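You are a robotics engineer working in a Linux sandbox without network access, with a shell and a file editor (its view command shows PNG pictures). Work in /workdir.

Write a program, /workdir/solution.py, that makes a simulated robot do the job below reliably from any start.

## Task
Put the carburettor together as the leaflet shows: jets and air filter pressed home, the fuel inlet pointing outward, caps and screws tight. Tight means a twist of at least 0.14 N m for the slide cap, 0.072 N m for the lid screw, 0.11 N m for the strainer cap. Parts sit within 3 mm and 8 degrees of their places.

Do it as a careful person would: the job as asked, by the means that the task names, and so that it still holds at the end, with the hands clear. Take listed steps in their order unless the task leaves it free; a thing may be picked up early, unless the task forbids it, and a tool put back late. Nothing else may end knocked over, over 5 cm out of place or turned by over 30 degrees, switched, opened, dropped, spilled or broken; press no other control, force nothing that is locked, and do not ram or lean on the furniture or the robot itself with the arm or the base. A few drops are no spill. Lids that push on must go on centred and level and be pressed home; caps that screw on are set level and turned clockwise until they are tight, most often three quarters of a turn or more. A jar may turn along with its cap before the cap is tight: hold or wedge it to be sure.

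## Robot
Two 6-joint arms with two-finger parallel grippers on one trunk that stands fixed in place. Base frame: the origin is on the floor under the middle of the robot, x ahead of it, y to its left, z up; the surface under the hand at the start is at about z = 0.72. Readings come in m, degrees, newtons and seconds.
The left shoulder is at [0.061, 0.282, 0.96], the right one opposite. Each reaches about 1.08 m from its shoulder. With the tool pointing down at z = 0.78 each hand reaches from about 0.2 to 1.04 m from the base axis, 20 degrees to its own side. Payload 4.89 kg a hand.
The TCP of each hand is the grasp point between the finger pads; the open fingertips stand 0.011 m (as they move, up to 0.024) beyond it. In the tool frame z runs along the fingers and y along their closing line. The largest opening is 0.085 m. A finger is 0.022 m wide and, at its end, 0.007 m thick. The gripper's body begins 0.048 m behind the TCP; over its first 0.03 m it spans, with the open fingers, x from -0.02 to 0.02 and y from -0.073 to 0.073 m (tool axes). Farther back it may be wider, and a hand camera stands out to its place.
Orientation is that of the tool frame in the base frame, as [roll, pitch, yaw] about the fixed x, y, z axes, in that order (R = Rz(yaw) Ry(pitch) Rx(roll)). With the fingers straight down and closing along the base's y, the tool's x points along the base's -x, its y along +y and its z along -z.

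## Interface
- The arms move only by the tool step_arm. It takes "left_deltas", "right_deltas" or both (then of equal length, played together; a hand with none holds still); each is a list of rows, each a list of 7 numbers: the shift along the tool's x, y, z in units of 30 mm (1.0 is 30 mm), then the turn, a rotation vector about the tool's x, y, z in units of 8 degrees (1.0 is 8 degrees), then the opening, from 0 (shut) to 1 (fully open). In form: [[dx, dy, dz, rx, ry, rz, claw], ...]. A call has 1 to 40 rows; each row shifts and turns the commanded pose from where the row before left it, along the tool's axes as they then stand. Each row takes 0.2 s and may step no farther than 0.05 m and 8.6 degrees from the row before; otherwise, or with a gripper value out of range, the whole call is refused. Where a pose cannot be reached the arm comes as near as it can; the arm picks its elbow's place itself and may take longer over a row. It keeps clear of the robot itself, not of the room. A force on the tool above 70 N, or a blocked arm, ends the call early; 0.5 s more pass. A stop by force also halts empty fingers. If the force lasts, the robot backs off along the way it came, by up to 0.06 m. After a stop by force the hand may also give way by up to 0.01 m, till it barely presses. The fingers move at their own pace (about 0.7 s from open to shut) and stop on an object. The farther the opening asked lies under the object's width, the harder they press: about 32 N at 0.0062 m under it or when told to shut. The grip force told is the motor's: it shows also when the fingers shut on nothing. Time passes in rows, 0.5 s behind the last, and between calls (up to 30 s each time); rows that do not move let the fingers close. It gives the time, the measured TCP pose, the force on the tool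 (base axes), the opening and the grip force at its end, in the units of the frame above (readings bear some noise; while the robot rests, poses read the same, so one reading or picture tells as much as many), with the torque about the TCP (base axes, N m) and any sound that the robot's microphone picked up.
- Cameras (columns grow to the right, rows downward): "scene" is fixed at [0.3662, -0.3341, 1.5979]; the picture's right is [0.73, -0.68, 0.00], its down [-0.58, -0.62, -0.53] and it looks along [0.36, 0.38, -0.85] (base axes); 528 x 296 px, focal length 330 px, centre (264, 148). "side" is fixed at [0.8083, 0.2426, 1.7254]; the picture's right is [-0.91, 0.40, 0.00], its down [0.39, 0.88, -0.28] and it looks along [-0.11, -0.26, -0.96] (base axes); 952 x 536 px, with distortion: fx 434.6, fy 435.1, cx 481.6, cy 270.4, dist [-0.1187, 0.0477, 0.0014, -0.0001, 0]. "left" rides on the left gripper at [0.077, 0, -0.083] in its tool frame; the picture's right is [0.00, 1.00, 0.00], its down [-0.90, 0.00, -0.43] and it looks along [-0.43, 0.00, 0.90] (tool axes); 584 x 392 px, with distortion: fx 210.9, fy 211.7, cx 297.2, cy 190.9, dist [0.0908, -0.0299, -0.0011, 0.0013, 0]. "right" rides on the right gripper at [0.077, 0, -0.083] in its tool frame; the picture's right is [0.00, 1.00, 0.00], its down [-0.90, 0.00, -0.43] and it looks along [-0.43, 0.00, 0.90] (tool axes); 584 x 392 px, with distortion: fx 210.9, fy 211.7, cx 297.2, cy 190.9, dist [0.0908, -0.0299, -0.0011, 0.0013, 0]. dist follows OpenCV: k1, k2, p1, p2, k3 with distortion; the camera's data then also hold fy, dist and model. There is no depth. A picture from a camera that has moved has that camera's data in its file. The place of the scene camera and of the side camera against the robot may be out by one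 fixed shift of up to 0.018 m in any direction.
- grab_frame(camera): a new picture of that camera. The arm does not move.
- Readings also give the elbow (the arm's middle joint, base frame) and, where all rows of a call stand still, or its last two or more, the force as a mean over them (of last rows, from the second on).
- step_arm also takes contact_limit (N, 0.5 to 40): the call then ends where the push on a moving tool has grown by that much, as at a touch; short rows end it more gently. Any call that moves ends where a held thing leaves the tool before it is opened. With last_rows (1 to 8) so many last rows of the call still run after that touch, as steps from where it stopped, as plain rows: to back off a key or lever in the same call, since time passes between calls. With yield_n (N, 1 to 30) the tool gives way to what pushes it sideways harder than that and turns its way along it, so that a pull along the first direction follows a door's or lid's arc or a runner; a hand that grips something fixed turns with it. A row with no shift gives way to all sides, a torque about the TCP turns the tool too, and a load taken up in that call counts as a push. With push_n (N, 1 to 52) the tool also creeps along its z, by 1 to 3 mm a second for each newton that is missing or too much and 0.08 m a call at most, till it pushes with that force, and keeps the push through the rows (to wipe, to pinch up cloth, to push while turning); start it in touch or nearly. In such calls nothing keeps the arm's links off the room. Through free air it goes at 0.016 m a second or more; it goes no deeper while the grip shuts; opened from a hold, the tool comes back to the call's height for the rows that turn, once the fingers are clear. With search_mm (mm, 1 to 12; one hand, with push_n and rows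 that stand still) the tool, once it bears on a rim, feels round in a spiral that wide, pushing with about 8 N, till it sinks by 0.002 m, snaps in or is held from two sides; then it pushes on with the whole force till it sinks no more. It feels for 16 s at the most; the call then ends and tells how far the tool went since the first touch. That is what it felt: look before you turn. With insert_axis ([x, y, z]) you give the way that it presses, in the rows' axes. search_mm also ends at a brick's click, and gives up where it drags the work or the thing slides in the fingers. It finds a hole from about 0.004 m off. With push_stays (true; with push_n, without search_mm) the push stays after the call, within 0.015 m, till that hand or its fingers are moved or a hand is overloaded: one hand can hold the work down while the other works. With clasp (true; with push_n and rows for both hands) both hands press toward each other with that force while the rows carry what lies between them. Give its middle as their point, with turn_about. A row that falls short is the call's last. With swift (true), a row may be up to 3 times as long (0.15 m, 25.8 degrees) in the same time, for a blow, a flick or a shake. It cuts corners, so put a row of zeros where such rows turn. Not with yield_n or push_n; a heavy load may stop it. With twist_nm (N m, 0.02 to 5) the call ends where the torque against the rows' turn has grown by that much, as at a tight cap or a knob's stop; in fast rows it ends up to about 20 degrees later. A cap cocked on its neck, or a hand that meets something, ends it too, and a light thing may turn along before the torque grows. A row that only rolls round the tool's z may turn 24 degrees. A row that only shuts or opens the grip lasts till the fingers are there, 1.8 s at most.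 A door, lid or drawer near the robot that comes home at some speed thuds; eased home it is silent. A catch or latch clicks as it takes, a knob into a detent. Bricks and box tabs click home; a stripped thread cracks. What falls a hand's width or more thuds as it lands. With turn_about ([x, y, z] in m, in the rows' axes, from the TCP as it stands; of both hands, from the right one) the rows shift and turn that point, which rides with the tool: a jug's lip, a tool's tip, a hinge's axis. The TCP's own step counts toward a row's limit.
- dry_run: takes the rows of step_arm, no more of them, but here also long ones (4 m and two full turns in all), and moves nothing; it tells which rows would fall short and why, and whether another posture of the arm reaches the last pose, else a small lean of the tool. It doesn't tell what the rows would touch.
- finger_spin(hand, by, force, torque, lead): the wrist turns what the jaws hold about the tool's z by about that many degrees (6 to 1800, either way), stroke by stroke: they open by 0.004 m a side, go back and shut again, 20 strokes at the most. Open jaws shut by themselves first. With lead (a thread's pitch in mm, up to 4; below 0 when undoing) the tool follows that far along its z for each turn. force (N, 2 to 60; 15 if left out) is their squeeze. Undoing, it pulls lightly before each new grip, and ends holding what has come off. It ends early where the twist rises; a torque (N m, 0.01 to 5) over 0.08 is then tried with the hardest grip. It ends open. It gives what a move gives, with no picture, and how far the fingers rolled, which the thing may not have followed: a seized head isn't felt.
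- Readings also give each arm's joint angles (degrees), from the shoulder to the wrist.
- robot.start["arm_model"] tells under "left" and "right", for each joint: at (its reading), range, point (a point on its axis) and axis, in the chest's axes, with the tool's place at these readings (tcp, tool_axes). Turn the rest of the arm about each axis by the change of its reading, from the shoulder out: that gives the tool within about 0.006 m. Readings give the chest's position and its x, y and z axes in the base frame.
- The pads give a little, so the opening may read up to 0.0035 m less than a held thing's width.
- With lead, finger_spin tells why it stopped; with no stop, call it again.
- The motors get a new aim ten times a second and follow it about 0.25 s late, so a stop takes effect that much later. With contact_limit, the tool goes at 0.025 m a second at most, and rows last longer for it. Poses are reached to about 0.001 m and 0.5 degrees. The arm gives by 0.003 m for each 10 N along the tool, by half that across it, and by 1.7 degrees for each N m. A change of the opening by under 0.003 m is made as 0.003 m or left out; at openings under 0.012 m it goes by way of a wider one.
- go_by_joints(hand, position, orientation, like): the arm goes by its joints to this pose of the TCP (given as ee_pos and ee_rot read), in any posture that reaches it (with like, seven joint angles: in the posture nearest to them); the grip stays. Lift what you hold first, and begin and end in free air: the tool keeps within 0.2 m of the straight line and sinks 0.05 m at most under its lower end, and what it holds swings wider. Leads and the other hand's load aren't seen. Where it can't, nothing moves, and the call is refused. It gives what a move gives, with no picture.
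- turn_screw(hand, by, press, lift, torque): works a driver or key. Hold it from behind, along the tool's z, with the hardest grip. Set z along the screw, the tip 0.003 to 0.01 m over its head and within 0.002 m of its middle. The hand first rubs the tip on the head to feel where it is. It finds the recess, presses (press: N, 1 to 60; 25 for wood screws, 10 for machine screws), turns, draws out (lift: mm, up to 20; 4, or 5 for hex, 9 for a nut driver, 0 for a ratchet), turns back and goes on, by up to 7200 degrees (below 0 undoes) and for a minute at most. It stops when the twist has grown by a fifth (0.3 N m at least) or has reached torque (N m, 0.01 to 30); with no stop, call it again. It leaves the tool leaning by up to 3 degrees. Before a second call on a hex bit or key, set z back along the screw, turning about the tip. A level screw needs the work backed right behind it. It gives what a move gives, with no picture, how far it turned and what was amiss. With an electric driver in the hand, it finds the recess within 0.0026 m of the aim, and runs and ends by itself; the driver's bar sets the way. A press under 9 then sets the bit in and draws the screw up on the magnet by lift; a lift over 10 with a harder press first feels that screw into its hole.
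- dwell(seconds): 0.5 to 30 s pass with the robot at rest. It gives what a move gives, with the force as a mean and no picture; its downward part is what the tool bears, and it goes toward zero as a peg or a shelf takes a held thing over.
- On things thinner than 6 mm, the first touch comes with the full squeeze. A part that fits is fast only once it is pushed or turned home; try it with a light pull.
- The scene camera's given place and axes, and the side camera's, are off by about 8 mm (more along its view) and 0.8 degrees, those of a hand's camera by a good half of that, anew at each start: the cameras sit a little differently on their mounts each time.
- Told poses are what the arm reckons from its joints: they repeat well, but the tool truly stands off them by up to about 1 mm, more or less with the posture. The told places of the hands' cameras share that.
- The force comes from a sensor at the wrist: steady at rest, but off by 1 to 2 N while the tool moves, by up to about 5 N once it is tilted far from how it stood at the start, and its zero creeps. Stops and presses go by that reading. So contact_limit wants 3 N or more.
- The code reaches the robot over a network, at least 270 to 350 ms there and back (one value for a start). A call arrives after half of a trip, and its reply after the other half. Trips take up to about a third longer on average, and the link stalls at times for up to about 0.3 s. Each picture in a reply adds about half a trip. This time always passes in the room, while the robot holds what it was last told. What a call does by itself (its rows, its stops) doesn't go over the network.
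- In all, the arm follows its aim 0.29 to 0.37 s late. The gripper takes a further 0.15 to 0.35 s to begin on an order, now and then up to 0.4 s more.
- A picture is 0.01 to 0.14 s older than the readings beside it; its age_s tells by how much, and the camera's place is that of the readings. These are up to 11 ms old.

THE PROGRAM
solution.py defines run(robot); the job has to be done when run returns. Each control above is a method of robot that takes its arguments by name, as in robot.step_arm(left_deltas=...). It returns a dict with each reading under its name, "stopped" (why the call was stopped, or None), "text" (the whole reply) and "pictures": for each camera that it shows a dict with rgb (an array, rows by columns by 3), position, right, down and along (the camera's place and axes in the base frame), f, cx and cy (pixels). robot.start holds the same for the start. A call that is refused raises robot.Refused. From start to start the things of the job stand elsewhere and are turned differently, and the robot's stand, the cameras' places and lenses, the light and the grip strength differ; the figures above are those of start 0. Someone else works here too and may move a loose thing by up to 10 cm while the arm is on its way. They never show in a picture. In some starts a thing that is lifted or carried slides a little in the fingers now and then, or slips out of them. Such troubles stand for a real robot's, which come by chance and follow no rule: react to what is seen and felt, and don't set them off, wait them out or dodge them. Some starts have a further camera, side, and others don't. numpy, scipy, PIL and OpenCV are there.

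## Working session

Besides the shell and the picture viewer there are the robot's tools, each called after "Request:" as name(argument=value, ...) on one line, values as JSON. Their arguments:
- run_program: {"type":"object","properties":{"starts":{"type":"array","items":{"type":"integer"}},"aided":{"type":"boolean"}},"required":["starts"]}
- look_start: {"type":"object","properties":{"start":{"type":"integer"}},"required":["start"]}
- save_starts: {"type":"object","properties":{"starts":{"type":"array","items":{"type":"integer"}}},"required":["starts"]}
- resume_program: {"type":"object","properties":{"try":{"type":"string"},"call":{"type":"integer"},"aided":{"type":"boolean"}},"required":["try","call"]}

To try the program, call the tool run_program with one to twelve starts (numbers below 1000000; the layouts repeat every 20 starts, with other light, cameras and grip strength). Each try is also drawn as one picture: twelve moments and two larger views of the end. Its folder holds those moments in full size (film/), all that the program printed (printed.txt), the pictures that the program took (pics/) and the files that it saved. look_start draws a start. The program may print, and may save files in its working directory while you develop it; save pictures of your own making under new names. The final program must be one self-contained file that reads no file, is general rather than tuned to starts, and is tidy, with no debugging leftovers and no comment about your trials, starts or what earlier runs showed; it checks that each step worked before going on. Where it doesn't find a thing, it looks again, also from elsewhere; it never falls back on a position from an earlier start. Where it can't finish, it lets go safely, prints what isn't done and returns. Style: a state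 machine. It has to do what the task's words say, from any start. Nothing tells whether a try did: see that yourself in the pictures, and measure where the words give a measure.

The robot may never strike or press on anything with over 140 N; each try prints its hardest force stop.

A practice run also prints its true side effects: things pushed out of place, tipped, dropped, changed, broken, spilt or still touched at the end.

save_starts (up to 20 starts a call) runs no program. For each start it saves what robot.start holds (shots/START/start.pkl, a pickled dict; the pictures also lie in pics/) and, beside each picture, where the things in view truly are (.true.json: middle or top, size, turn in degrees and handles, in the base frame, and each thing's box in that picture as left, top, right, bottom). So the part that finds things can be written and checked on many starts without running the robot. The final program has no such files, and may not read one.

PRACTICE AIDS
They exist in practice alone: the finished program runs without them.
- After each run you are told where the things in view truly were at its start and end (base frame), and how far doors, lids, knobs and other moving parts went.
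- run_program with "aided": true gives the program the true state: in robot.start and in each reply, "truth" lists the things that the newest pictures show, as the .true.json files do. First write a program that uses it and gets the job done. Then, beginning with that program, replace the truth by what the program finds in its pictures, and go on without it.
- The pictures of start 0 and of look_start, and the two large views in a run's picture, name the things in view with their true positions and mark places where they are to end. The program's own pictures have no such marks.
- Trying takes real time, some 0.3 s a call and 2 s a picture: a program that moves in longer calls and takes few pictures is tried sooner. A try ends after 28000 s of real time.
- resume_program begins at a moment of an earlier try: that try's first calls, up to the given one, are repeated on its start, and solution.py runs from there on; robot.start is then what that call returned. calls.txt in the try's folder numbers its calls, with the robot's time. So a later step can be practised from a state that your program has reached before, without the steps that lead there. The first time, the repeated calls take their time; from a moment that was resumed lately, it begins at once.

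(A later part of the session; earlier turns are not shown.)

```bash
cd /workdir && ls && wc -l src/*.py solution.py && cat dev/mk.sh && cat dev/final.py && cat dev/brief.sh
```

```text
dev
pics
runs
shots
solution.py
src
start0
summ.py
tmp
   105 src/a_head.py
   264 src/b_shapes.py
   282 src/c_vision.py
   322 src/d_find.py
   326 src/e_arm.py
   213 src/f_parts.py
   319 src/g_skills.py
   394 src/h_machine.py
  2330 solution.py
  4555 total
#!/bin/bash
cd /workdir; cat src/[a-y]_*.py dev/common.py "$@" > solution.py; python3 -m py_compile solution.py && rm -rf __pycache__
"""Builds the tidy solution.py: the sources without the logging calls."""
import ast,glob,re
text=''.join(open(f).read() for f in sorted(glob.glob('/workdir/src/[a-y]_*.py')))
drop=set()
for n in ast.walk(ast.parse(text)):
    if isinstance(n,ast.Expr) and isinstance(n.value,ast.Call) and getattr(n.value.func,'id','') in ('note','tr','dump'):
        drop|=set(range(n.lineno-1,n.end_lineno))
text='\n'.join(l for k,l in enumerate(text.split('\n')) if k not in drop)
text=re.sub(r'\n{4,}','\n\n\n',text)
compile(text,'solution.py','exec'); open('/workdir/solution.py','w').write(text); print(len(text.split('\n')),'lines')
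#!/bin/bash
# troubles and ends of the runs
for d in "$@"; do echo "== $d"; grep -nE "^[a-z_]+: |^the |^END|^Not done|^The carb|locate failed|heard: [^s]" $d/log.txt | cut -c1-170; done
```

Request:
run_program(starts=[60,65,66,67,69,71,72,73,75,76], aided=true)

```text
start 60: the program ran to its end; ended at 2912 s after 938 calls; force stops 0; side effects: none; picture: runs/043_start60/film.png
truly, at the start (base frame, m): throttle slide middle [0.785, -0.166, 0.75], turned -142.0 degrees; slide spring middle [0.857, -0.116, 0.748], turned -158.0 degrees; float middle [0.844, 0.086, 0.749], turned -90.0 degrees; lid gasket middle [0.79, 0.275, 0.745], turned -90.0 degrees; chamber lid middle [0.78, 0.349, 0.748], turned -90.0 degrees; fuel strainer middle [0.646, 0.027, 0.742], turned -49.0 degrees; slide cap middle [0.845, -0.199, 0.743], turned 178.0 degrees; main jet middle [0.817, -0.066, 0.737], turned 27.0 degrees; idle jet middle [0.77, -0.087, 0.736], turned -54.0 degrees; air filter middle [0.718, -0.283, 0.753], turned 73.0 degrees; lid screw middle [0.689, -0.084, 0.735], turned -34.0 degrees; lid screw middle [0.672, 0.249, 0.735], turned 99.0 degrees; strainer cap middle [0.763, 0.407, 0.741], turned -177.0 degrees; cross screwdriver middle [0.63, -0.185, 0.747], turned -90.0 degrees; carburettor body middle [0.74, 0.05, 0.775], turned -90.0 degrees; carburettor board middle [0.725, 0.05, 0.739], turned -90.0 degrees
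truly, at the end (base frame, m): lid gasket middle [0.74, 0.104, 0.807], turned -90.0 degrees; chamber lid middle [0.739, 0.108, 0.823], turned -90.0 degrees; slide cap middle [0.74, 0.05, 0.821], turned 32.0 degrees; main jet middle [0.754, 0.016, 0.793], turned -119.0 degrees; idle jet middle [0.726, 0.016, 0.797], turned 164.0 degrees; air filter middle [0.688, 0.05, 0.815], turned -47.0 degrees; lid screw middle [0.71, 0.104, 0.808], turned -145.0 degrees; strainer cap middle [0.739, 0.104, 0.841], turned 125.0 degrees; cross screwdriver middle [0.631, -0.184, 0.747], turned -90.0 degrees

start 65: the program ran to its end; ended at 3038 s after 1022 calls; force stops 0; side effects: none; picture: runs/043_start65/film.png
truly, at the start (base frame, m): throttle slide middle [0.673, -0.011, 0.75], turned 161.0 degrees; slide spring middle [0.74, 0.031, 0.748], turned 147.0 degrees; float middle [0.616, 0.369, 0.749], turned 168.0 degrees; lid gasket middle [0.69, 0.375, 0.745], turned -90.0 degrees; chamber lid middle [0.68, 0.449, 0.748], turned -90.0 degrees; fuel strainer middle [0.759, 0.446, 0.742], turned -126.0 degrees; slide cap middle [0.738, -0.103, 0.743], turned -169.0 degrees; main jet middle [0.732, 0.093, 0.737], turned -34.0 degrees; idle jet middle [0.735, 0.165, 0.736], turned 11.0 degrees; air filter middle [0.645, -0.192, 0.753], turned 102.0 degrees; lid screw middle [0.57, 0.265, 0.735], turned 130.0 degrees; lid screw middle [0.665, 0.52, 0.735], turned 62.0 degrees; strainer cap middle [0.548, 0.371, 0.741], turned 74.0 degrees; cross screwdriver middle [0.53, -0.085, 0.747], turned -90.0 degrees; carburettor body middle [0.64, 0.15, 0.775], turned -90.0 degrees; carburettor board middle [0.625, 0.15, 0.739], turned -90.0 degrees
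truly, at the end (base frame, m): lid gasket middle [0.64, 0.204, 0.807], turned -91.0 degrees; chamber lid middle [0.64, 0.208, 0.823], turned -92.0 degrees; slide cap middle [0.64, 0.15, 0.821], turned -154.0 degrees; main jet middle [0.654, 0.116, 0.793], turned -122.0 degrees; idle jet middle [0.626, 0.116, 0.797], turned 168.0 degrees; air filter middle [0.588, 0.15, 0.815], turned 35.0 degrees; lid screw middle [0.61, 0.204, 0.808], turned -18.0 degrees; lid screw middle [0.67, 0.204, 0.808], turned 80.0 degrees; strainer cap middle [0.64, 0.204, 0.841], turned 8.0 degrees; old engine middle [0.635, -0.606, 0.852], turned -90.0 degrees; cross screwdriver middle [0.531, -0.085, 0.747], turned -90.0 degrees; carburettor body middle [0.64, 0.15, 0.775], turned -90.0 degrees; carburettor board middle [0.625, 0.15, 0.739], turned -90.0 degrees

start 66: the program ran to its end; ended at 3418 s after 1113 calls; force stops 0; side effects: none; picture: runs/043_start66/film.png
truly, at the start (base frame, m): throttle slide middle [0.744, -0.028, 0.75], turned -61.0 degrees; slide spring middle [0.738, -0.095, 0.748], turned 84.0 degrees; float middle [0.681, 0.211, 0.749], turned -54.0 degrees; lid gasket middle [0.69, 0.275, 0.745], turned -90.0 degrees; chamber lid middle [0.557, 0.202, 0.748], turned 3.0 degrees; fuel strainer middle [0.535, 0.028, 0.742], turned 9.0 degrees; slide cap middle [0.59, -0.273, 0.743], turned -109.0 degrees; main jet middle [0.66, -0.133, 0.737], turned 76.0 degrees; idle jet middle [0.746, -0.066, 0.736], turned 26.0 degrees; air filter middle [0.67, -0.314, 0.753], turned -168.0 degrees; lid screw middle [0.541, 0.31, 0.735], turned 165.0 degrees; lid screw middle [0.551, 0.116, 0.735], turned 30.0 degrees; strainer cap middle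 [0.69, 0.374, 0.741], turned 129.0 degrees; cross screwdriver middle [0.53, -0.185, 0.747], turned -90.0 degrees; carburettor body middle [0.64, 0.05, 0.775], turned -90.0 degrees; carburettor board middle [0.625, 0.05, 0.739], turned -90.0 degrees
truly, at the end (base frame, m): lid gasket middle [0.64, 0.104, 0.807], turned -90.0 degrees; chamber lid middle [0.639, 0.108, 0.823], turned -89.0 degrees; slide cap middle [0.64, 0.05, 0.821], turned 68.0 degrees; main jet middle [0.654, 0.016, 0.793], turned -150.0 degrees; idle jet middle [0.626, 0.016, 0.797], turned -110.0 degrees; air filter middle [0.588, 0.05, 0.815], turned 47.0 degrees; lid screw middle [0.67, 0.104, 0.808], turned 91.0 degrees; lid screw middle [0.61, 0.104, 0.808], turned 89.0 degrees; strainer cap middle [0.639, 0.104, 0.841], turned 48.0 degrees; cross screwdriver middle [0.53, -0.185, 0.747], turned -90.0 degrees; old engine middle [0.635, -0.706, 0.852], turned -90.0 degrees

start 67: the program ran to its end; ended at 2984 s after 948 calls; force stops 0; side effects: none; picture: runs/043_start67/film.png
truly, at the start (base frame, m): throttle slide middle [0.751, -0.034, 0.75], turned 149.0 degrees; slide spring middle [0.739, 0.048, 0.748], turned -102.0 degrees; float middle [0.669, 0.238, 0.749], turned -136.0 degrees; lid gasket middle [0.69, 0.325, 0.745], turned -90.0 degrees; chamber lid middle [0.612, 0.465, 0.748], turned 121.0 degrees; fuel strainer middle [0.721, 0.405, 0.742], turned 147.0 degrees; slide cap middle [0.726, -0.185, 0.743], turned 61.0 degrees; main jet middle [0.619, -0.086, 0.737], turned -62.0 degrees; idle jet middle [0.752, -0.104, 0.736], turned 23.0 degrees; air filter middle [0.64, -0.213, 0.753], turned -15.0 degrees; lid screw middle [0.701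, 0.451, 0.735], turned 104.0 degrees; lid screw middle [0.697, 0.473, 0.735], turned 51.0 degrees; strainer cap middle [0.56, 0.25, 0.741], turned -24.0 degrees; cross screwdriver middle [0.53, -0.135, 0.747], turned -90.0 degrees; carburettor body middle [0.64, 0.1, 0.775], turned -90.0 degrees; leaflet middle [0.881, 0.147, 0.853], turned -90.0 degrees
truly, at the end (base frame, m): lid gasket middle [0.64, 0.154, 0.807], turned 91.0 degrees; chamber lid middle [0.64, 0.158, 0.823], turned -89.0 degrees; slide cap middle [0.64, 0.1, 0.821], turned -108.0 degrees; main jet middle [0.654, 0.066, 0.793], turned -147.0 degrees; idle jet middle [0.626, 0.066, 0.797], turned -162.0 degrees; air filter middle [0.588, 0.1, 0.815], turned -134.0 degrees; lid screw middle [0.61, 0.154, 0.808], turned 79.0 degrees; lid screw middle [0.67, 0.154, 0.808], turned 87.0 degrees; strainer cap middle [0.64, 0.154, 0.841], turned -33.0 degrees; cross screwdriver middle [0.531, -0.136, 0.747], turned -89.0 degrees; old engine middle [0.635, -0.656, 0.852], turned -90.0 degrees; carburettor body middle [0.64, 0.1, 0.775], turned -90.0 degrees

start 69: the program ran to its end; ended at 2146 s after 621 calls; force stops 0; side effects: cb screw0 is still touched; picture: runs/043_start69/film.png
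truly, at the start (base frame, m): throttle slide middle [0.782, -0.168, 0.75], turned -148.0 degrees; slide spring middle [0.783, 0.073, 0.748], turned -115.0 degrees; float middle [0.783, -0.086, 0.749], turned 43.0 degrees; lid gasket middle [0.74, 0.275, 0.745], turned -90.0 degrees; chamber lid middle [0.794, 0.361, 0.748], turned -1.0 degrees; fuel strainer middle [0.634, 0.398, 0.742], turned 9.0 degrees; slide cap middle [0.704, -0.209, 0.743], turned -11.0 degrees; main jet middle [0.687, -0.064, 0.737], turned -102.0 degrees; idle jet middle [0.781, 0.045, 0.736], turned 0.0 degrees; air filter middle [0.707, -0.295, 0.753], turned -88.0 degrees; lid screw middle [0.757, 0.436, 0.735], turned 112.0 degrees; lid screw middle [0.689, 0.317, 0.735], turned -1.0 degrees; strainer cap middle [0.689, 0.406, 0.741], turned 43.0 degrees; cross screwdriver middle [0.58, -0.185, 0.747], turned -90.0 degrees; carburettor body middle [0.69, 0.05, 0.775], turned -90.0 degrees; carburettor board middle [0.675, 0.05, 0.739], turned -90.0 degrees
truly, at the end (base frame, m): lid gasket middle [0.691, 0.104, 0.807], turned -91.0 degrees; chamber lid middle [0.691, 0.108, 0.823], turned -91.0 degrees; fuel strainer middle [0.634, 0.398, 0.742], turned 9.0 degrees; slide cap middle [0.69, 0.05, 0.821], turned -165.0 degrees; main jet middle [0.704, 0.016, 0.793], turned -120.0 degrees; air filter middle [0.707, -0.295, 0.753], turned -88.0 degrees; lid screw middle [0.759, 0.439, 0.766], turned 109.0 degrees; lid screw middle [0.69, 0.317, 0.735], turned -1.0 degrees; strainer cap middle [0.689, 0.406, 0.741], turned 43.0 degrees; cross screwdriver middle [0.58, -0.185, 0.747], turned -90.0 degrees; carburettor body middle [0.69, 0.05, 0.775], turned -90.0 degrees; carburettor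 board middle [0.675, 0.05, 0.739], turned -90.0 degrees; leaflet middle [0.936, 0.047, 0.853], turned -91.0 degrees

start 71: the program ran to its end; ended at 1347 s after 396 calls; force stops 0; side effects: none; picture: runs/043_start71/film.png
truly, at the start (base frame, m): throttle slide middle [0.662, -0.106, 0.75], turned -2.0 degrees; slide spring middle [0.772, -0.069, 0.748], turned 168.0 degrees; float middle [0.719, 0.211, 0.749], turned -95.0 degrees; lid gasket middle [0.74, 0.275, 0.745], turned -90.0 degrees; chamber lid middle [0.728, 0.395, 0.748], turned -178.0 degrees; fuel strainer middle [0.581, 0.166, 0.742], turned -69.0 degrees; slide cap middle [0.787, -0.233, 0.743], turned -32.0 degrees; main jet middle [0.82, 0.155, 0.725], turned 23.0 degrees; idle jet middle [0.802, -0.141, 0.736], turned -2.0 degrees; air filter middle [0.68, -0.267, 0.753], turned -132.0 degrees; lid screw middle [0.619, -0.117, 0.735], turned -157.0 degrees; lid screw middle [0.677, 0.337, 0.735], turned -113.0 degrees; strainer cap middle [0.791, 0.345, 0.741], turned -34.0 degrees; cross screwdriver middle [0.58, -0.185, 0.747], turned -90.0 degrees; carburettor body middle [0.69, 0.05, 0.775], turned -90.0 degrees; carburettor board middle [0.675, 0.05, 0.739], turned -90.0 degrees
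truly, at the end (base frame, m): float middle [0.719, 0.211, 0.749], turned -95.0 degrees; lid gasket middle [0.74, 0.275, 0.745], turned -90.0 degrees; chamber lid middle [0.728, 0.395, 0.748], turned -178.0 degrees; fuel strainer middle [0.581, 0.166, 0.742], turned -69.0 degrees; slide cap middle [0.69, 0.05, 0.821], turned -155.0 degrees; main jet middle [0.82, 0.155, 0.725], turned 23.0 degrees; idle jet middle [0.802, -0.141, 0.736], turned -2.0 degrees; air filter middle [0.68, -0.267, 0.753], turned -132.0 degrees; lid screw middle [0.619, -0.117, 0.735], turned -157.0 degrees; lid screw middle [0.677, 0.337, 0.735], turned -113.0 degrees; strainer cap middle [0.791, 0.345, 0.741], turned -34.0 degrees; cross screwdriver middle [0.58, -0.185, 0.747], turned -90.0 degrees

start 72: the program ran to its end; ended at 3541 s after 1158 calls; force stops 0; side effects: none; picture: runs/043_start72/film.png
truly, at the start (base frame, m): throttle slide middle [0.851, -0.115, 0.75], turned -144.0 degrees; slide spring middle [0.761, -0.117, 0.748], turned 70.0 degrees; float middle [0.742, 0.205, 0.749], turned -143.0 degrees; lid gasket middle [0.79, 0.275, 0.745], turned -90.0 degrees; chamber lid middle [0.77, 0.368, 0.748], turned 144.0 degrees; fuel strainer middle [0.646, 0.043, 0.742], turned 126.0 degrees; slide cap middle [0.685, -0.161, 0.743], turned -94.0 degrees; main jet middle [0.761, -0.166, 0.737], turned -51.0 degrees; idle jet middle [0.845, -0.063, 0.736], turned -79.0 degrees; air filter middle [0.727, -0.253, 0.753], turned 14.0 degrees; lid screw middle [0.873, 0.334, 0.723], turned -9.0 degrees; lid screw middle [0.686, 0.359, 0.735], turned 76.0 degrees; strainer cap middle [0.695, 0.42, 0.741], turned -128.0 degrees; cross screwdriver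 middle [0.63, -0.185, 0.747], turned -90.0 degrees; carburettor body middle [0.74, 0.05, 0.775], turned -90.0 degrees; carburettor board middle [0.725, 0.05, 0.739], turned -90.0 degrees
truly, at the end (base frame, m): lid gasket middle [0.74, 0.103, 0.807], turned -91.0 degrees; chamber lid middle [0.74, 0.107, 0.823], turned -92.0 degrees; slide cap middle [0.74, 0.049, 0.821], turned -82.0 degrees; main jet middle [0.754, 0.015, 0.793], turned -115.0 degrees; idle jet middle [0.726, 0.015, 0.797], turned -167.0 degrees; air filter middle [0.688, 0.049, 0.815], turned -31.0 degrees; strainer cap middle [0.74, 0.103, 0.841], turned 111.0 degrees; cross screwdriver middle [0.632, -0.185, 0.748], turned -88.0 degrees

start 73: the program ran to its end; ended at 3029 s after 983 calls; force stops 1, the hardest at 70 N; side effects: none; picture: runs/043_start73/film.png
truly, at the start (base frame, m): throttle slide middle [0.797, -0.052, 0.75], turned 176.0 degrees; slide spring middle [0.664, -0.079, 0.748], turned 95.0 degrees; float middle [0.72, 0.219, 0.749], turned 17.0 degrees; lid gasket middle [0.74, 0.275, 0.745], turned -90.0 degrees; chamber lid middle [0.676, 0.43, 0.748], turned -140.0 degrees; fuel strainer middle [0.606, 0.159, 0.742], turned -81.0 degrees; slide cap middle [0.795, -0.24, 0.743], turned -90.0 degrees; main jet middle [0.805, -0.102, 0.737], turned -142.0 degrees; idle jet middle [0.783, -0.15, 0.736], turned 23.0 degrees; air filter middle [0.681, -0.295, 0.753], turned 71.0 degrees; lid screw middle [0.708, 0.345, 0.736], turned 100.0 degrees; lid screw middle [0.835, 0.349, 0.723], turned 48.0 degrees; strainer cap middle [0.779, 0.386, 0.741], turned -16.0 degrees; cross screwdriver middle [0.58, -0.185, 0.747], turned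 -90.0 degrees; carburettor body middle [0.69, 0.05, 0.775], turned -90.0 degrees; carburettor board middle [0.675, 0.05, 0.739], turned -90.0 degrees
truly, at the end (base frame, m): lid gasket middle [0.69, 0.104, 0.807], turned -89.0 degrees; chamber lid middle [0.69, 0.108, 0.823], turned -89.0 degrees; slide cap middle [0.69, 0.05, 0.821], turned 142.0 degrees; main jet middle [0.704, 0.016, 0.793], turned 35.0 degrees; idle jet middle [0.676, 0.016, 0.797], turned 177.0 degrees; air filter middle [0.638, 0.05, 0.815], turned -80.0 degrees; lid screw middle [0.66, 0.104, 0.808], turned -52.0 degrees; strainer cap middle [0.69, 0.104, 0.841], turned -67.0 degrees; cross screwdriver middle [0.582, -0.183, 0.747], turned -90.0 degrees

start 75: the program ran to its end; ended at 3131 s after 996 calls; force stops 0; side effects: none; picture: runs/043_start75/film.png
truly, at the start (base frame, m): throttle slide middle [0.677, -0.089, 0.75], turned -69.0 degrees; slide spring middle [0.615, -0.063, 0.748], turned 50.0 degrees; float middle [0.689, 0.174, 0.749], turned 101.0 degrees; lid gasket middle [0.69, 0.275, 0.745], turned -90.0 degrees; chamber lid middle [0.7, 0.421, 0.748], turned -12.0 degrees; fuel strainer middle [0.573, 0.187, 0.742], turned -47.0 degrees; slide cap middle [0.758, -0.208, 0.743], turned -124.0 degrees; main jet middle [0.646, -0.128, 0.737], turned -100.0 degrees; idle jet middle [0.752, -0.138, 0.736], turned -29.0 degrees; air filter middle [0.65, -0.3, 0.753], turned 124.0 degrees; lid screw middle [0.53, 0.157, 0.736], turned 147.0 degrees; lid screw middle [0.773, 0.387, 0.723], turned 0.0 degrees; strainer cap middle [0.7, 0.335, 0.741], turned 82.0 degrees; cross screwdriver middle [0.53, -0.185, 0.747], turned -90.0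 degrees; carburettor body middle [0.64, 0.05, 0.775], turned -90.0 degrees; carburettor board middle [0.625, 0.05, 0.739], turned -90.0 degrees
truly, at the end (base frame, m): lid gasket middle [0.641, 0.104, 0.807], turned 90.0 degrees; chamber lid middle [0.641, 0.108, 0.823], turned -90.0 degrees; slide cap middle [0.64, 0.049, 0.821], turned 108.0 degrees; main jet middle [0.654, 0.015, 0.793], turned -61.0 degrees; idle jet middle [0.626, 0.015, 0.797], turned -163.0 degrees; air filter middle [0.588, 0.049, 0.815], turned -30.0 degrees; lid screw middle [0.61, 0.103, 0.808], turned 124.0 degrees; strainer cap middle [0.641, 0.104, 0.841], turned 30.0 degrees; cross screwdriver middle [0.532, -0.184, 0.747], turned -91.0 degrees; old engine middle [0.635, -0.706, 0.852], turned -90.0 degrees

start 76: the program ran to its end; ended at 3022 s after 970 calls; force stops 0; side effects: none; picture: runs/043_start76/film.png
truly, at the start (base frame, m): throttle slide middle [0.764, -0.07, 0.75], turned -17.0 degrees; slide spring middle [0.858, -0.016, 0.748], turned -3.0 degrees; float middle [0.749, 0.178, 0.749], turned 44.0 degrees; lid gasket middle [0.79, 0.275, 0.745], turned -90.0 degrees; chamber lid middle [0.817, 0.395, 0.748], turned -166.0 degrees; fuel strainer middle [0.737, 0.432, 0.742], turned 131.0 degrees; slide cap middle [0.793, -0.317, 0.743], turned -149.0 degrees; main jet middle [0.838, 0.126, 0.737], turned -20.0 degrees; idle jet middle [0.765, -0.156, 0.736], turned -62.0 degrees; air filter middle [0.699, -0.314, 0.753], turned 165.0 degrees; lid screw middle [0.656, 0.166, 0.735], turned 117.0 degrees; lid screw middle [0.671, 0.311, 0.735], turned 65.0 degrees; strainer cap middle [0.684, 0.371, 0.741], turned 137.0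 degrees; cross screwdriver middle [0.63, -0.185, 0.747], turned -90.0 degrees; carburettor body middle [0.74, 0.05, 0.775], turned -90.0 degrees; carburettor board middle [0.725, 0.05, 0.739], turned -90.0 degrees
truly, at the end (base frame, m): lid gasket middle [0.74, 0.103, 0.807], turned -90.0 degrees; chamber lid middle [0.74, 0.107, 0.823], turned -90.0 degrees; slide cap middle [0.74, 0.05, 0.821], turned -32.0 degrees; main jet middle [0.754, 0.016, 0.793], turned -178.0 degrees; idle jet middle [0.726, 0.016, 0.797], turned 164.0 degrees; air filter middle [0.688, 0.05, 0.815], turned 12.0 degrees; lid screw middle [0.71, 0.104, 0.808], turned 110.0 degrees; strainer cap middle [0.74, 0.103, 0.841], turned 116.0 degrees; cross screwdriver middle [0.629, -0.186, 0.747], turned -90.0 degrees
```

```bash
cd /workdir && dev/brief.sh runs/043_*
```

```text
== runs/043_start60
211:pick: the fingers shut to 0.0 mm, not on the far lid screw
338:The carburettor is together.
339:END 938 None real=2510
== runs/043_start65
216:pick: the near lid screw did not come up
360:pick: the air filter did not come up
380:The carburettor is together.
381:END 1022 None real=2543
== runs/043_start66
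301:      [804 step_arm] heard: thud
305:press_home: the strainer is not on its seat
308:   821: locate failed 0.37  | err [-231.1  -89.2   23.8] tilt 64/90
309:locate: the strainer is not to be seen
317:   864: locate failed 0.52  | err [   7.8 -209.6    0.3] tilt 90/90
318:locate: the strainer is not to be seen
331:pick: the fingers met something over the strainer
404:The carburettor is together.
405:END 1113 None real=2723
== runs/043_start67
350:The carburettor is together.
351:END 948 None real=2468
== runs/043_start69
207:set_aside: there is no room to put the near lid screw down
211:set_aside: there is no room to put the near lid screw down
215:set_aside: there is no room to put the near lid screw down
219:set_aside: there is no room to put the near lid screw down
223:set_aside: there is no room to put the near lid screw down
227:set_aside: there is no room to put the near lid screw down
231:set_aside: there is no room to put the near lid screw down
235:set_aside: there is no room to put the near lid screw down
239:set_aside: there is no room to put the near lid screw down
243:set_aside: there is no room to put the near lid screw down
247:set_aside: there is no room to put the near lid screw down
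251:set_aside: there is no room to put the near lid screw down
255:set_aside: there is no room to put the near lid screw down
259:set_aside: there is no room to put the near lid screw down
263:set_aside: there is no room to put the near lid screw down
266:Not done: near lid screw, far lid screw, screwdriver, strainer, strainer cap, air filter.
267:finish: there is no room to put the near lid screw down
268:END 621 None real=3284
== runs/043_start71
85:pick: there is no room to take the main jet
90:pick: there is no room to take the main jet
95:pick: there is no room to take the main jet
100:pick: there is no room to take the main jet
105:pick: there is no room to take the main jet
110:pick: there is no room to take the main jet
115:pick: there is no room to take the main jet
120:pick: there is no room to take the main jet
125:pick: there is no room to take the main jet
130:pick: there is no room to take the main jet
135:pick: there is no room to take the main jet
140:pick: there is no room to take the main jet
145:pick: there is no room to take the main jet
150:pick: there is no room to take the main jet
155:pick: there is no room to take the main jet
158:Not done: main jet, idle jet, float, gasket, lid, near lid screw, far lid screw, screwdriver, strainer, strainer cap, air filter.
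159:END 396 None real=1253
== runs/043_start72
252:drive: the near lid screw did not tighten: the bit has left its recess
261:drive: the near lid screw did not tighten: the bit has slid off the head
271:drive: the near lid screw did not tighten: no touch within 4 cm
280:drive: the near lid screw did not tighten: no touch within 4 cm
329:drive: the far lid screw did not tighten: the bit has found no recess
349:put_back: the right arm did not get through: stopped in row 7 (right hand): the held thing left the tool; the commanded pose is now the measured one
370:pick: the strainer is no longer where it was
420:pick: the air filter did not come up
442:The carburettor is together.
443:END 1158 None real=2767
== runs/043_start73
209:pick: the fingers shut to 0.0 mm, not on the near lid screw
306:pick: the far lid screw did not come up
330:pick: the far lid screw did not come up
731:The carburettor is together.
733:END 983 None real=2567
== runs/043_start75
89:set_aside: the right arm did not get through: stopped in row 10 (right hand): the held thing left the tool; the commanded pose is now the measured one
98:pick: the main jet did not come up
167:insert: the left arm did not get through: stopped in row 3 (left hand): the held thing left the tool; the commanded pose is now the measured one
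272:drive: the near lid screw did not tighten: the bit has found no recess
371:The carburettor is together.
372:END 996 None real=2654
== runs/043_start76
356:The carburettor is together.
357:END 970 None real=2631
```

```bash
cd /workdir && cat src/h_machine.py
```

```text
# ------------------------------------------------------------------------------- the state machine

# The hand's yaw and tilt, the camera's distance from the body, and how far off to the side the body shows.
CALIBRATION_VIEWS = [(0, 11, 0.14, 0), (0, -35, 0.16, 0), (45, -35, 0.16, 0), (90, -35, 0.16, 0), (90, 11, 0.16, 0.65),
                     (45, 11, 0.16, -0.65), (0, 5, 0.16, 0.65), (-45, 11, 0.16, -0.65), (-90, 11, 0.14, 0),
                     (-90, -15, 0.15, 0), (-45, -30, 0.16, 0)]
TOWER_RIM = np.array([-6, 0, 85.5]) * MM
SEARCH_ORDER = [SCREWDRIVER, FILTER, LID, GASKET, SLIDE_CAP, FLOAT, STRAINER_CAP, SLIDE, MAIN_JET, SPRING, STRAINER,
                IDLE_JET, SCREW]
MOST_SETBACKS, MOST_STEPS = 14, 450


class Assembly:
    """Each state is a method that does its work and returns the next state."""

    def __init__(self, robot):
        self.robot, self.room = robot, Room(make_parts())
        self.hands = right, left = Hand(robot, "right", self.room), Hand(robot, "left", self.room)
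        right.other, left.other = left, right
        self.part = self.hand = self.resting_place = None
        self.calibrated = False
        self.steps = self.setbacks = self.fumbles = self.surveys = self.spin = 0

    def step(self, state):
        self.steps += 1
        if self.steps > MOST_STEPS or state == self.locate and self.part.setbacks > MOST_SETBACKS:
            state = self.finish
        try:
            return state()
        except (Trouble, self.robot.Refused) as trouble:
            print(f"{state.__name__}: {trouble}")
            (self.part or self).setbacks += 1
            return None if state == self.finish else self.recover

    def by_nearness(self, point):
        return sorted(self.hands, key=lambda hand: -hand.sign * self.room.body.local(point)[1] + (hand.sign > 0) * 0.02)

    def loose_screws(self):
        return [part for part in self.room.parts if part.shape is SCREW and not part.tight]

    def hover(self, gap):
        """The tool pose that holds the part so far over its seat's mouth."""
        return over_seat(self.room, self.part, self.part.entry + gap, self.spin) * self.part.holder.load.pose.inverse()

    # Getting to know the room

    def calibrate(self):
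        """Finds the body, and with it how each camera sits on its hand."""
        room = self.room
        if room.body is None:
            sightings = (find_plate(hand.view(self.robot.start["pictures"][hand.side]), 0.72 + BOARD_THICKNESS)
                         for hand in self.hands)
            room.body = max(sightings, key=lambda sighting: sighting[0])[1]
        room.leaflet = room.body * Pose((0.14, 0.047, -BOARD_THICKNESS), turn(Y, LEAFLET_LEAN))
        for hand in self.hands:
            hand.other.park()
            hand.set_opening(FULL_OPENING)
            views = []
            for yaw, tilt, distance, aside in CALIBRATION_VIEWS:
                axes = turn(Z, -hand.sign * yaw) @ turn(Y, tilt) @ down(0)
                sight = distance * unit((-0.2, hand.sign * aside, 1)) + CAMERA
                views.append(hand.look([Pose(room.body(0.075 * Z) - axes @ sight, axes)]))
            views = [view for view in views if view]
            hand.wood = wood_colour(views, room.body)
            for view in views:
                view.balance(hand.wood)
            mount, body, share = calibrate(views, room.body, hand.mount)
            note("calibrated", len(views), share, body.p, Pose().step_to(mount))
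            if share < 0.3:
                room.body = max((find_plate(view, room.body.p[2]) for view in views), key=lambda sighting: sighting[0])[1]
                raise Trouble("the carburettor body does not show where it was expected")
            error = touch(hand, body(TOWER_RIM)) * Z
            hand.mount, body, share = calibrate(views, body.shifted(error), mount, height_known=True)
            note("calibrated", len(views), share, Pose().step_to(body), Pose().step_to(hand.mount))
            if hand is self.hands[0]:
                room.body = body
            else:
                hand.shift_frame(room.body.p - body.p)
        self.calibrated = True
        return self.survey

    def survey(self):
        """Looks over the whole board and finds every part that is still loose, the large ones first."""
        room, views = self.room, []
        for hand in reversed(self.hands):
            hand.other.park()
            hand.set_opening(FULL_OPENING)
            for k, y in enumerate(np.arange(0.03, 0.5, 0.065)):
                ways = [turn(Z, -hand.sign * yaw) @ turn(Y, tilt) @ down(0)
                        for yaw, tilt in ((90, 8), (90, 0), (60, 0), (90, -10), (45, -15))]
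                x = 0.07 if (k + self.surveys) % 2 else -0.09
                views.append(hand.look(Pose(room.body((x, hand.sign * (y - back), 0.2)) - axes @ CAMERA, axes)
                                       for back in (0, 0.03, 0.06, 0.1) for axes in ways))
        views, self.surveys = [view for view in views if view], self.surveys + 1
        room.leaflet = find_leaflet(views, room.body * Pose((0.16, 0.047, -BOARD_THICKNESS), turn(Y, LEAFLET_LEAN)))
        dump("survey", views)
        loose = [part for part in room.parts if not part.done]
        views = [view.without(room.solids(loose)) for view in views]
        for part in loose:
            part.solid = None
        for part in sorted(loose, key=lambda part: SEARCH_ORDER.index(part.shape)):
            score, part.solid = find(part, views, room, room.solids())
            if part.solid:
                note("survey", part.name, score, room.body.local(part.solid.middle) / MM, solid=part.solid)
                views = [view.without([part.solid]) for view in views]
        return self.choose

    # Fetching a part

    def choose(self):
        """Turns to the next part of the leaflet."""
        self.part = part = next((part for part in self.room.parts if not part.done), None)
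        return self.finish if not part else self.press_home if part.placed else self.locate

    def locate(self):
        """Looks closely where the part was last seen, and follows it if it lies elsewhere now."""
        room, part = self.room, self.part
        for _ in range(3 if part.solid else 0):
            hand, expected = self.by_nearness(part.solid.middle)[0], part.solid.middle
            hand.other.park()
            screens, good = room.solids([part]), GOOD_MATCH - 0.02 * part.setbacks
            views = [view.without(screens) for view in look_around(hand, part.solid, [part])]
            score, solid = find(part, views, room, screens, (expected, 0.015 + part.shape.reach / 2), 2)
            if score < good or part.doubts(expected):
                part.false_leads += [expected] * int(score < good)
                score, solid = find(part, views, room, screens, (expected, 0.14))
            if score < good - 0.1:
                note("locate failed", score, views=views, solid=solid)
                break
            part.solid = solid
            if part.fit == TOOL:
                part.solid.pose.R = frame(part.solid.pose.axis, Z)
            note("locate", len(views), score, length(solid.middle - expected) / MM, views=views, solid=part.solid)
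            if score > good and length(solid.middle - expected) < 0.03:
                if part.shape in HOLLOW and abs(solid.pose.axis[2]) < 0.7:
                    part.solid = right_way_round(solid, views + look_at_ends(hand, solid, [part]))
                    note("ends", part.solid is not solid)
                return self.pick
        part.solid = None
        raise Trouble(f"the {part.name} is not to be seen")

    def pick(self):
        """Takes the part ready to fit if it stands, to pass it on if it lies, or else anyhow."""
        room, part, solid = self.room, self.part, self.part.solid
        tilt, is_spare = angle(solid.pose.axis, Z), part.fit == TOOL and not self.loose_screws()
        if is_spare and length(solid.skin - self.resting_place(part.shape.skin)).max() < 0.025:
            part.done = True
            return self.choose
        ways = (True, False) if part.setbacks % 4 == 3 and part.shape.is_round and part.fit != TOOL else (False, True)
        for rough, hand in itertools.product(ways, self.by_nearness(solid.middle)):
            if rough:
                grips = rough_grips(part, solid, room)
            elif not (is_spare or reaches_seat(hand if tilt < 35 else hand.other, part)):
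                continue
            elif tilt < 35:
                grips = list(ready_grips(part, solid))
                for grip in grips if part.shape is GASKET else ():
                    grip.cost -= 2 * sunk(grip, room, 0.0) / MM
                for grip in grips if not part.shape.is_round else ():
                    grip.cost += fitting_spin(hand, part, grip.pose.inverse() * solid.pose)[1]
            else:
                grips = foot_grips(part, solid) if tilt > 140 else stem_grips(part, solid, room)
            hand.other.park()
            grip = best_grip(hand, part, grips)
            if grip:
                note("grip", hand.side, grip.purpose, grip.opening / MM, grip.cost, angle(grip.pose.axis, -Z), grip.grounded)
                if part.fit == TOOL and not self.resting_place:
                    self.resting_place = solid.pose
                try:
                    pick_up(hand, part, grip)
                except Trouble:
                    part.false_leads.append(solid.middle)
                    raise
                self.fumbles = 0
                return self.carry
        part.false_leads.append(solid.middle)
        raise Trouble(f"there is no room to take the {part.name}")

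    def carry(self):
        """Decides what to do with the part in the hand; after a few fumbles it is taken anew."""
        part = self.part
        if part.fit == TOOL and (self.fumbles > 3 or not self.loose_screws()):
            return self.put_back
        if part.fit != TOOL and self.fumbles > 1 or part.holder.grip.purpose == ROUGH:
            return self.set_aside
        return self.align if part.holder.grip.purpose == READY else self.hand_over

    def set_aside(self):
        """Puts the part down in the open, to be taken anew."""
        put_down(self.part)
        self.part.setbacks += 1
        return self.locate

    def hand_over(self):
        """Passes the part to the other hand, which takes it by its top."""
        pass_on(self.part.holder, self.part, ready_grips)
        return self.align

    # Fitting it

    def align(self):
        """Brings the part over its seat and measures how it sits in the fingers."""
        part = self.part
        self.hand = hand = part.holder
        if part.fit == TOOL:
            part.seat = self.loose_screws()[0].seat
        for _ in range(3):
            hand.other.park()
            self.spin, cost = fitting_spin(hand, part, hand.load.pose)
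            if cost == np.inf:
                raise Trouble(f"there is no room to fit the {part.name} with this grip")
            hand.travel(self.hover(0.018))
            if hand.feel(-0.012 * Z):
                hand.slide(0.006 * Z)
            expected = hand.held
            measure_held(hand, part)
            if angle(expected.pose.axis, hand.held.pose.axis) < 6 and length(expected.middle - hand.held.middle) < 6 * MM:
                break
        hand.other.park()
        return self.drive if part.fit == TOOL else self.insert

    def insert(self):
        """Lowers the part into its seat by feel."""
        part, hand = self.part, self.part.holder

        def above_release():
            return self.room.height(hand.held.pose.p) - part.release

        slack = 3 * MM if part.fit == FLANGE else 2 * MM if part.shape is SCREW else 0.5 * (part.entry - part.release)
        hand.follow([self.hover(2 * MM)], 0.25 * MM)
        touched = hand.feel(-(above_release() + 1.5 * MM) * Z)
        note("lowered", touched, self.room.body.local(hand.held.pose.p) / MM, hand.force)
        if not hand.is_empty and (part.shape in (LID, SCREW) or above_release() > 2 * MM and part.shape is not GASKET):
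            hand.search(6)
            note("searched", self.room.body.local(hand.held.pose.p) / MM, hand.force)
        if not hand.is_empty and part.shape is SCREW and slack < above_release() < 7 * MM:
            hand.search(6, 2)
            note("searched", self.room.body.local(hand.held.pose.p) / MM, hand.force)
        if hand.is_empty:
            return self.release
        if above_release() > slack:
            hand.slide(0.02 * Z)
            if part.shape is SCREW and not self.fumbles:
                hand.park()
                square_up(hand.other, next(lid for lid in self.room.parts if lid.shape is LID))
            raise Trouble(f"the {part.name} does not go in")
        return self.screw_on if part.fit == CAP else self.release

    def screw_on(self):
        """Turns a cap down stroke by stroke until it is tight."""
        room, part, hand = self.room, self.part, self.part.holder
        axis = over_seat(room, part, 0, 0)
        for _ in range(7):
            idle, start = hand.moment[2], hand.aim
            stopped = hand.send([axis * Pose(R=turn(Z, -degrees)) * axis.inverse() * start
                                 for degrees in np.linspace(0, hand.roll(start) + STROKE, 41)[1:]],
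                                0, push_n=4, twist_nm=0.6 * part.torque)
            note("stroke", bool(stopped), room.body.local(hand.held.pose.p) / MM, hand.force, hand.moment[2] - idle)
            if stopped and tighten(hand, part.torque, idle, 4):
                return self.release
            cap = Solid(part.shape, over_seat(room, part, room.height(hand.held.pose.p), 0))
            hand.set_opening(hand.grip.width + 8 * MM)
            hand.twist(hand.roll(hand.aim) - STROKE)
            hand.follow([tips_at(cap.pose(part.top[0] * Z), frame(-cap.pose.axis, hand.pose.R[:, 0]), hand.grip.width)])
            hand.set_opening(0.0)
            hand.hold(cap)
        let_go(hand, part, 8 * MM)
        raise Trouble(f"the {part.name} does not get tight")

    def release(self):
        """Lets go of the part on its seat."""
        part = self.part
        let_go(part.holder, part, 5 * MM)
        part.solid, part.placed = Solid(part.shape, over_seat(self.room, part, part.seat[2], self.spin)), True
        return self.press_home

    def press_home(self):
        """Feels whether the part has gone all the way down; a push fit is pressed until it has."""
        part, hand, excess = self.part, self.hand, 0.0
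        hand.snapped = False
        for force in {PRESS: (34, 40), FLANGE: (0, 10) if part.shape is LID else ()}.get(part.fit, (0, 6)):
            excess = press_on(hand, part, force)
            if excess < (0.5 * MM if part.fit == PRESS and not hand.snapped else 1.3 * MM):
                break
        tr(TRUE_NAMES.get(part.name, part.name))
        if excess > 1.3 * MM:
            part.solid, part.placed = Solid(part.shape, part.solid.pose.shifted(excess * Z)), False
            return self.retake
        if excess < -5.5 * MM:
            part.placed = False
            raise Trouble(f"the {part.name} is not on its seat")
        part.done = part.fit != FLANGE
        return self.choose if part.done else self.inspect

    def inspect(self):
        """Looks whether the holes of the gasket or the lid lie over those of the chamber."""
        part = self.part
        for attempt, (shift, degrees) in enumerate(((1.4, 2), (1.6, 2.5), (2, 3))):
            if attempt or part.shape is LID:
                square_up(self.hand, part)
            seen, share = look_on_body(self.hand, part)
            off = part.solid.pose.step_to(seen.pose)
            note("off", off)
            if share > 0.45 and length(off[:2]) < shift * MM and off[2] < 2 * MM and abs(off[5]) < np.radians(degrees):
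                part.done = True
                return self.choose
        part.placed = False
        return self.retake

    def retake(self):
        """Takes hold of a part that has stuck on its way down, to fit it anew."""
        print(f"the {self.part.name} does not sit right")
        self.part.setbacks += 1
        seen, share = look_on_body(self.hand, self.part)
        if share < 0.35 or self.part.setbacks > MOST_SETBACKS:
            raise Trouble(f"the {self.part.name} cannot be made out on the carburettor")
        self.part.solid = seen
        return self.pick

    def drive(self):
        """Turns a screw in with the screwdriver until it is tight, then feels that its head is down."""
        hand, screw = self.part.holder, self.loose_screws()[0]
        hand.follow([self.hover(5 * MM).shifted(MM * (self.fumbles > 1) * heading(180 * self.fumbles))], 0.25 * MM)
        idle, stopped, tight = hand.moment[2], None, False
        for _ in range(6):
            stopped = hand.read(self.robot.turn_screw(hand=hand.side, by=3600, press=10, lift=4, torque=0.12))["stopped"]
            hand.aim = hand.pose
            tight = "twist" in (stopped or "") and tighten(hand, screw.torque, idle, 8)
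            if tight or "twist" not in (stopped or "twist"):
                break
        if tight:
            hand.twist(-3, push_n=8)
        hand.slide(0.03 * Z)
        tr("lid screw")
        if not tight:
            raise Trouble(f"the {screw.name} did not tighten: {stopped}")
        hand.park()
        if reaches_seat(hand.other, screw) and press_on(hand.other, screw) > 1.5 * MM - SCREW_TRAVEL:
            raise Trouble(f"the head of the {screw.name} is not down")
        screw.tight, self.part.setbacks, self.fumbles = True, 0, 0
        return self.carry

    def put_back(self):
        """Lays the screwdriver down as it was found; a screw that it has not tightened is checked again."""
        if self.part.holder.grip.purpose == READY:
            pass_on(self.part.holder, self.part, return_grips)
        hand = self.part.holder
        hand.other.park()
        set_down(hand, self.part, [self.resting_place * hand.load.pose.inverse()])
        for screw in self.loose_screws():
            screw.done = False
        return self.choose

    # Setbacks and the end

    def recover(self):
        """After a setback: finds out what the hands still hold, and goes on from there."""
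        part = self.part
        for hand in self.hands:
            hand.read(self.robot.dwell(seconds=0.5))
            hand.aim = hand.pose
            if hand.load and hand.is_empty:
                if part.holder is hand:
                    seated = Solid(part.shape, over_seat(self.room, part, part.seat[2], self.spin))
                    part.placed = part.fit != TOOL and length((hand.held.middle - seated.middle)[:2]) < 0.015
                    part.solid, part.holder, self.hand = seated if part.placed else fallen(hand.held, self.room), None, hand
                hand.load = None
        if (part or self).setbacks > MOST_SETBACKS:
            return self.finish
        if not self.calibrated:
            return self.calibrate
        if not part or not part.solid:
            return self.survey
        self.fumbles += 1
        return self.carry if part.holder else self.press_home if part.placed else self.locate

    def finish(self):
        """Tells what is left undone, puts down whatever is still held and takes the hands clear."""
        undone = [part.name for part in self.room.parts if not part.done]
        print(f"Not done: {', '.join(undone)}." if undone else "The carburettor is together.")
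        if self.part and self.part.holder:
            put_down(self.part)
        for hand in self.hands:
            hand.park()
        return None


def run(robot):
    job = Assembly(robot)
    state = job.calibrate
    while state:
        state = job.step(state)
```

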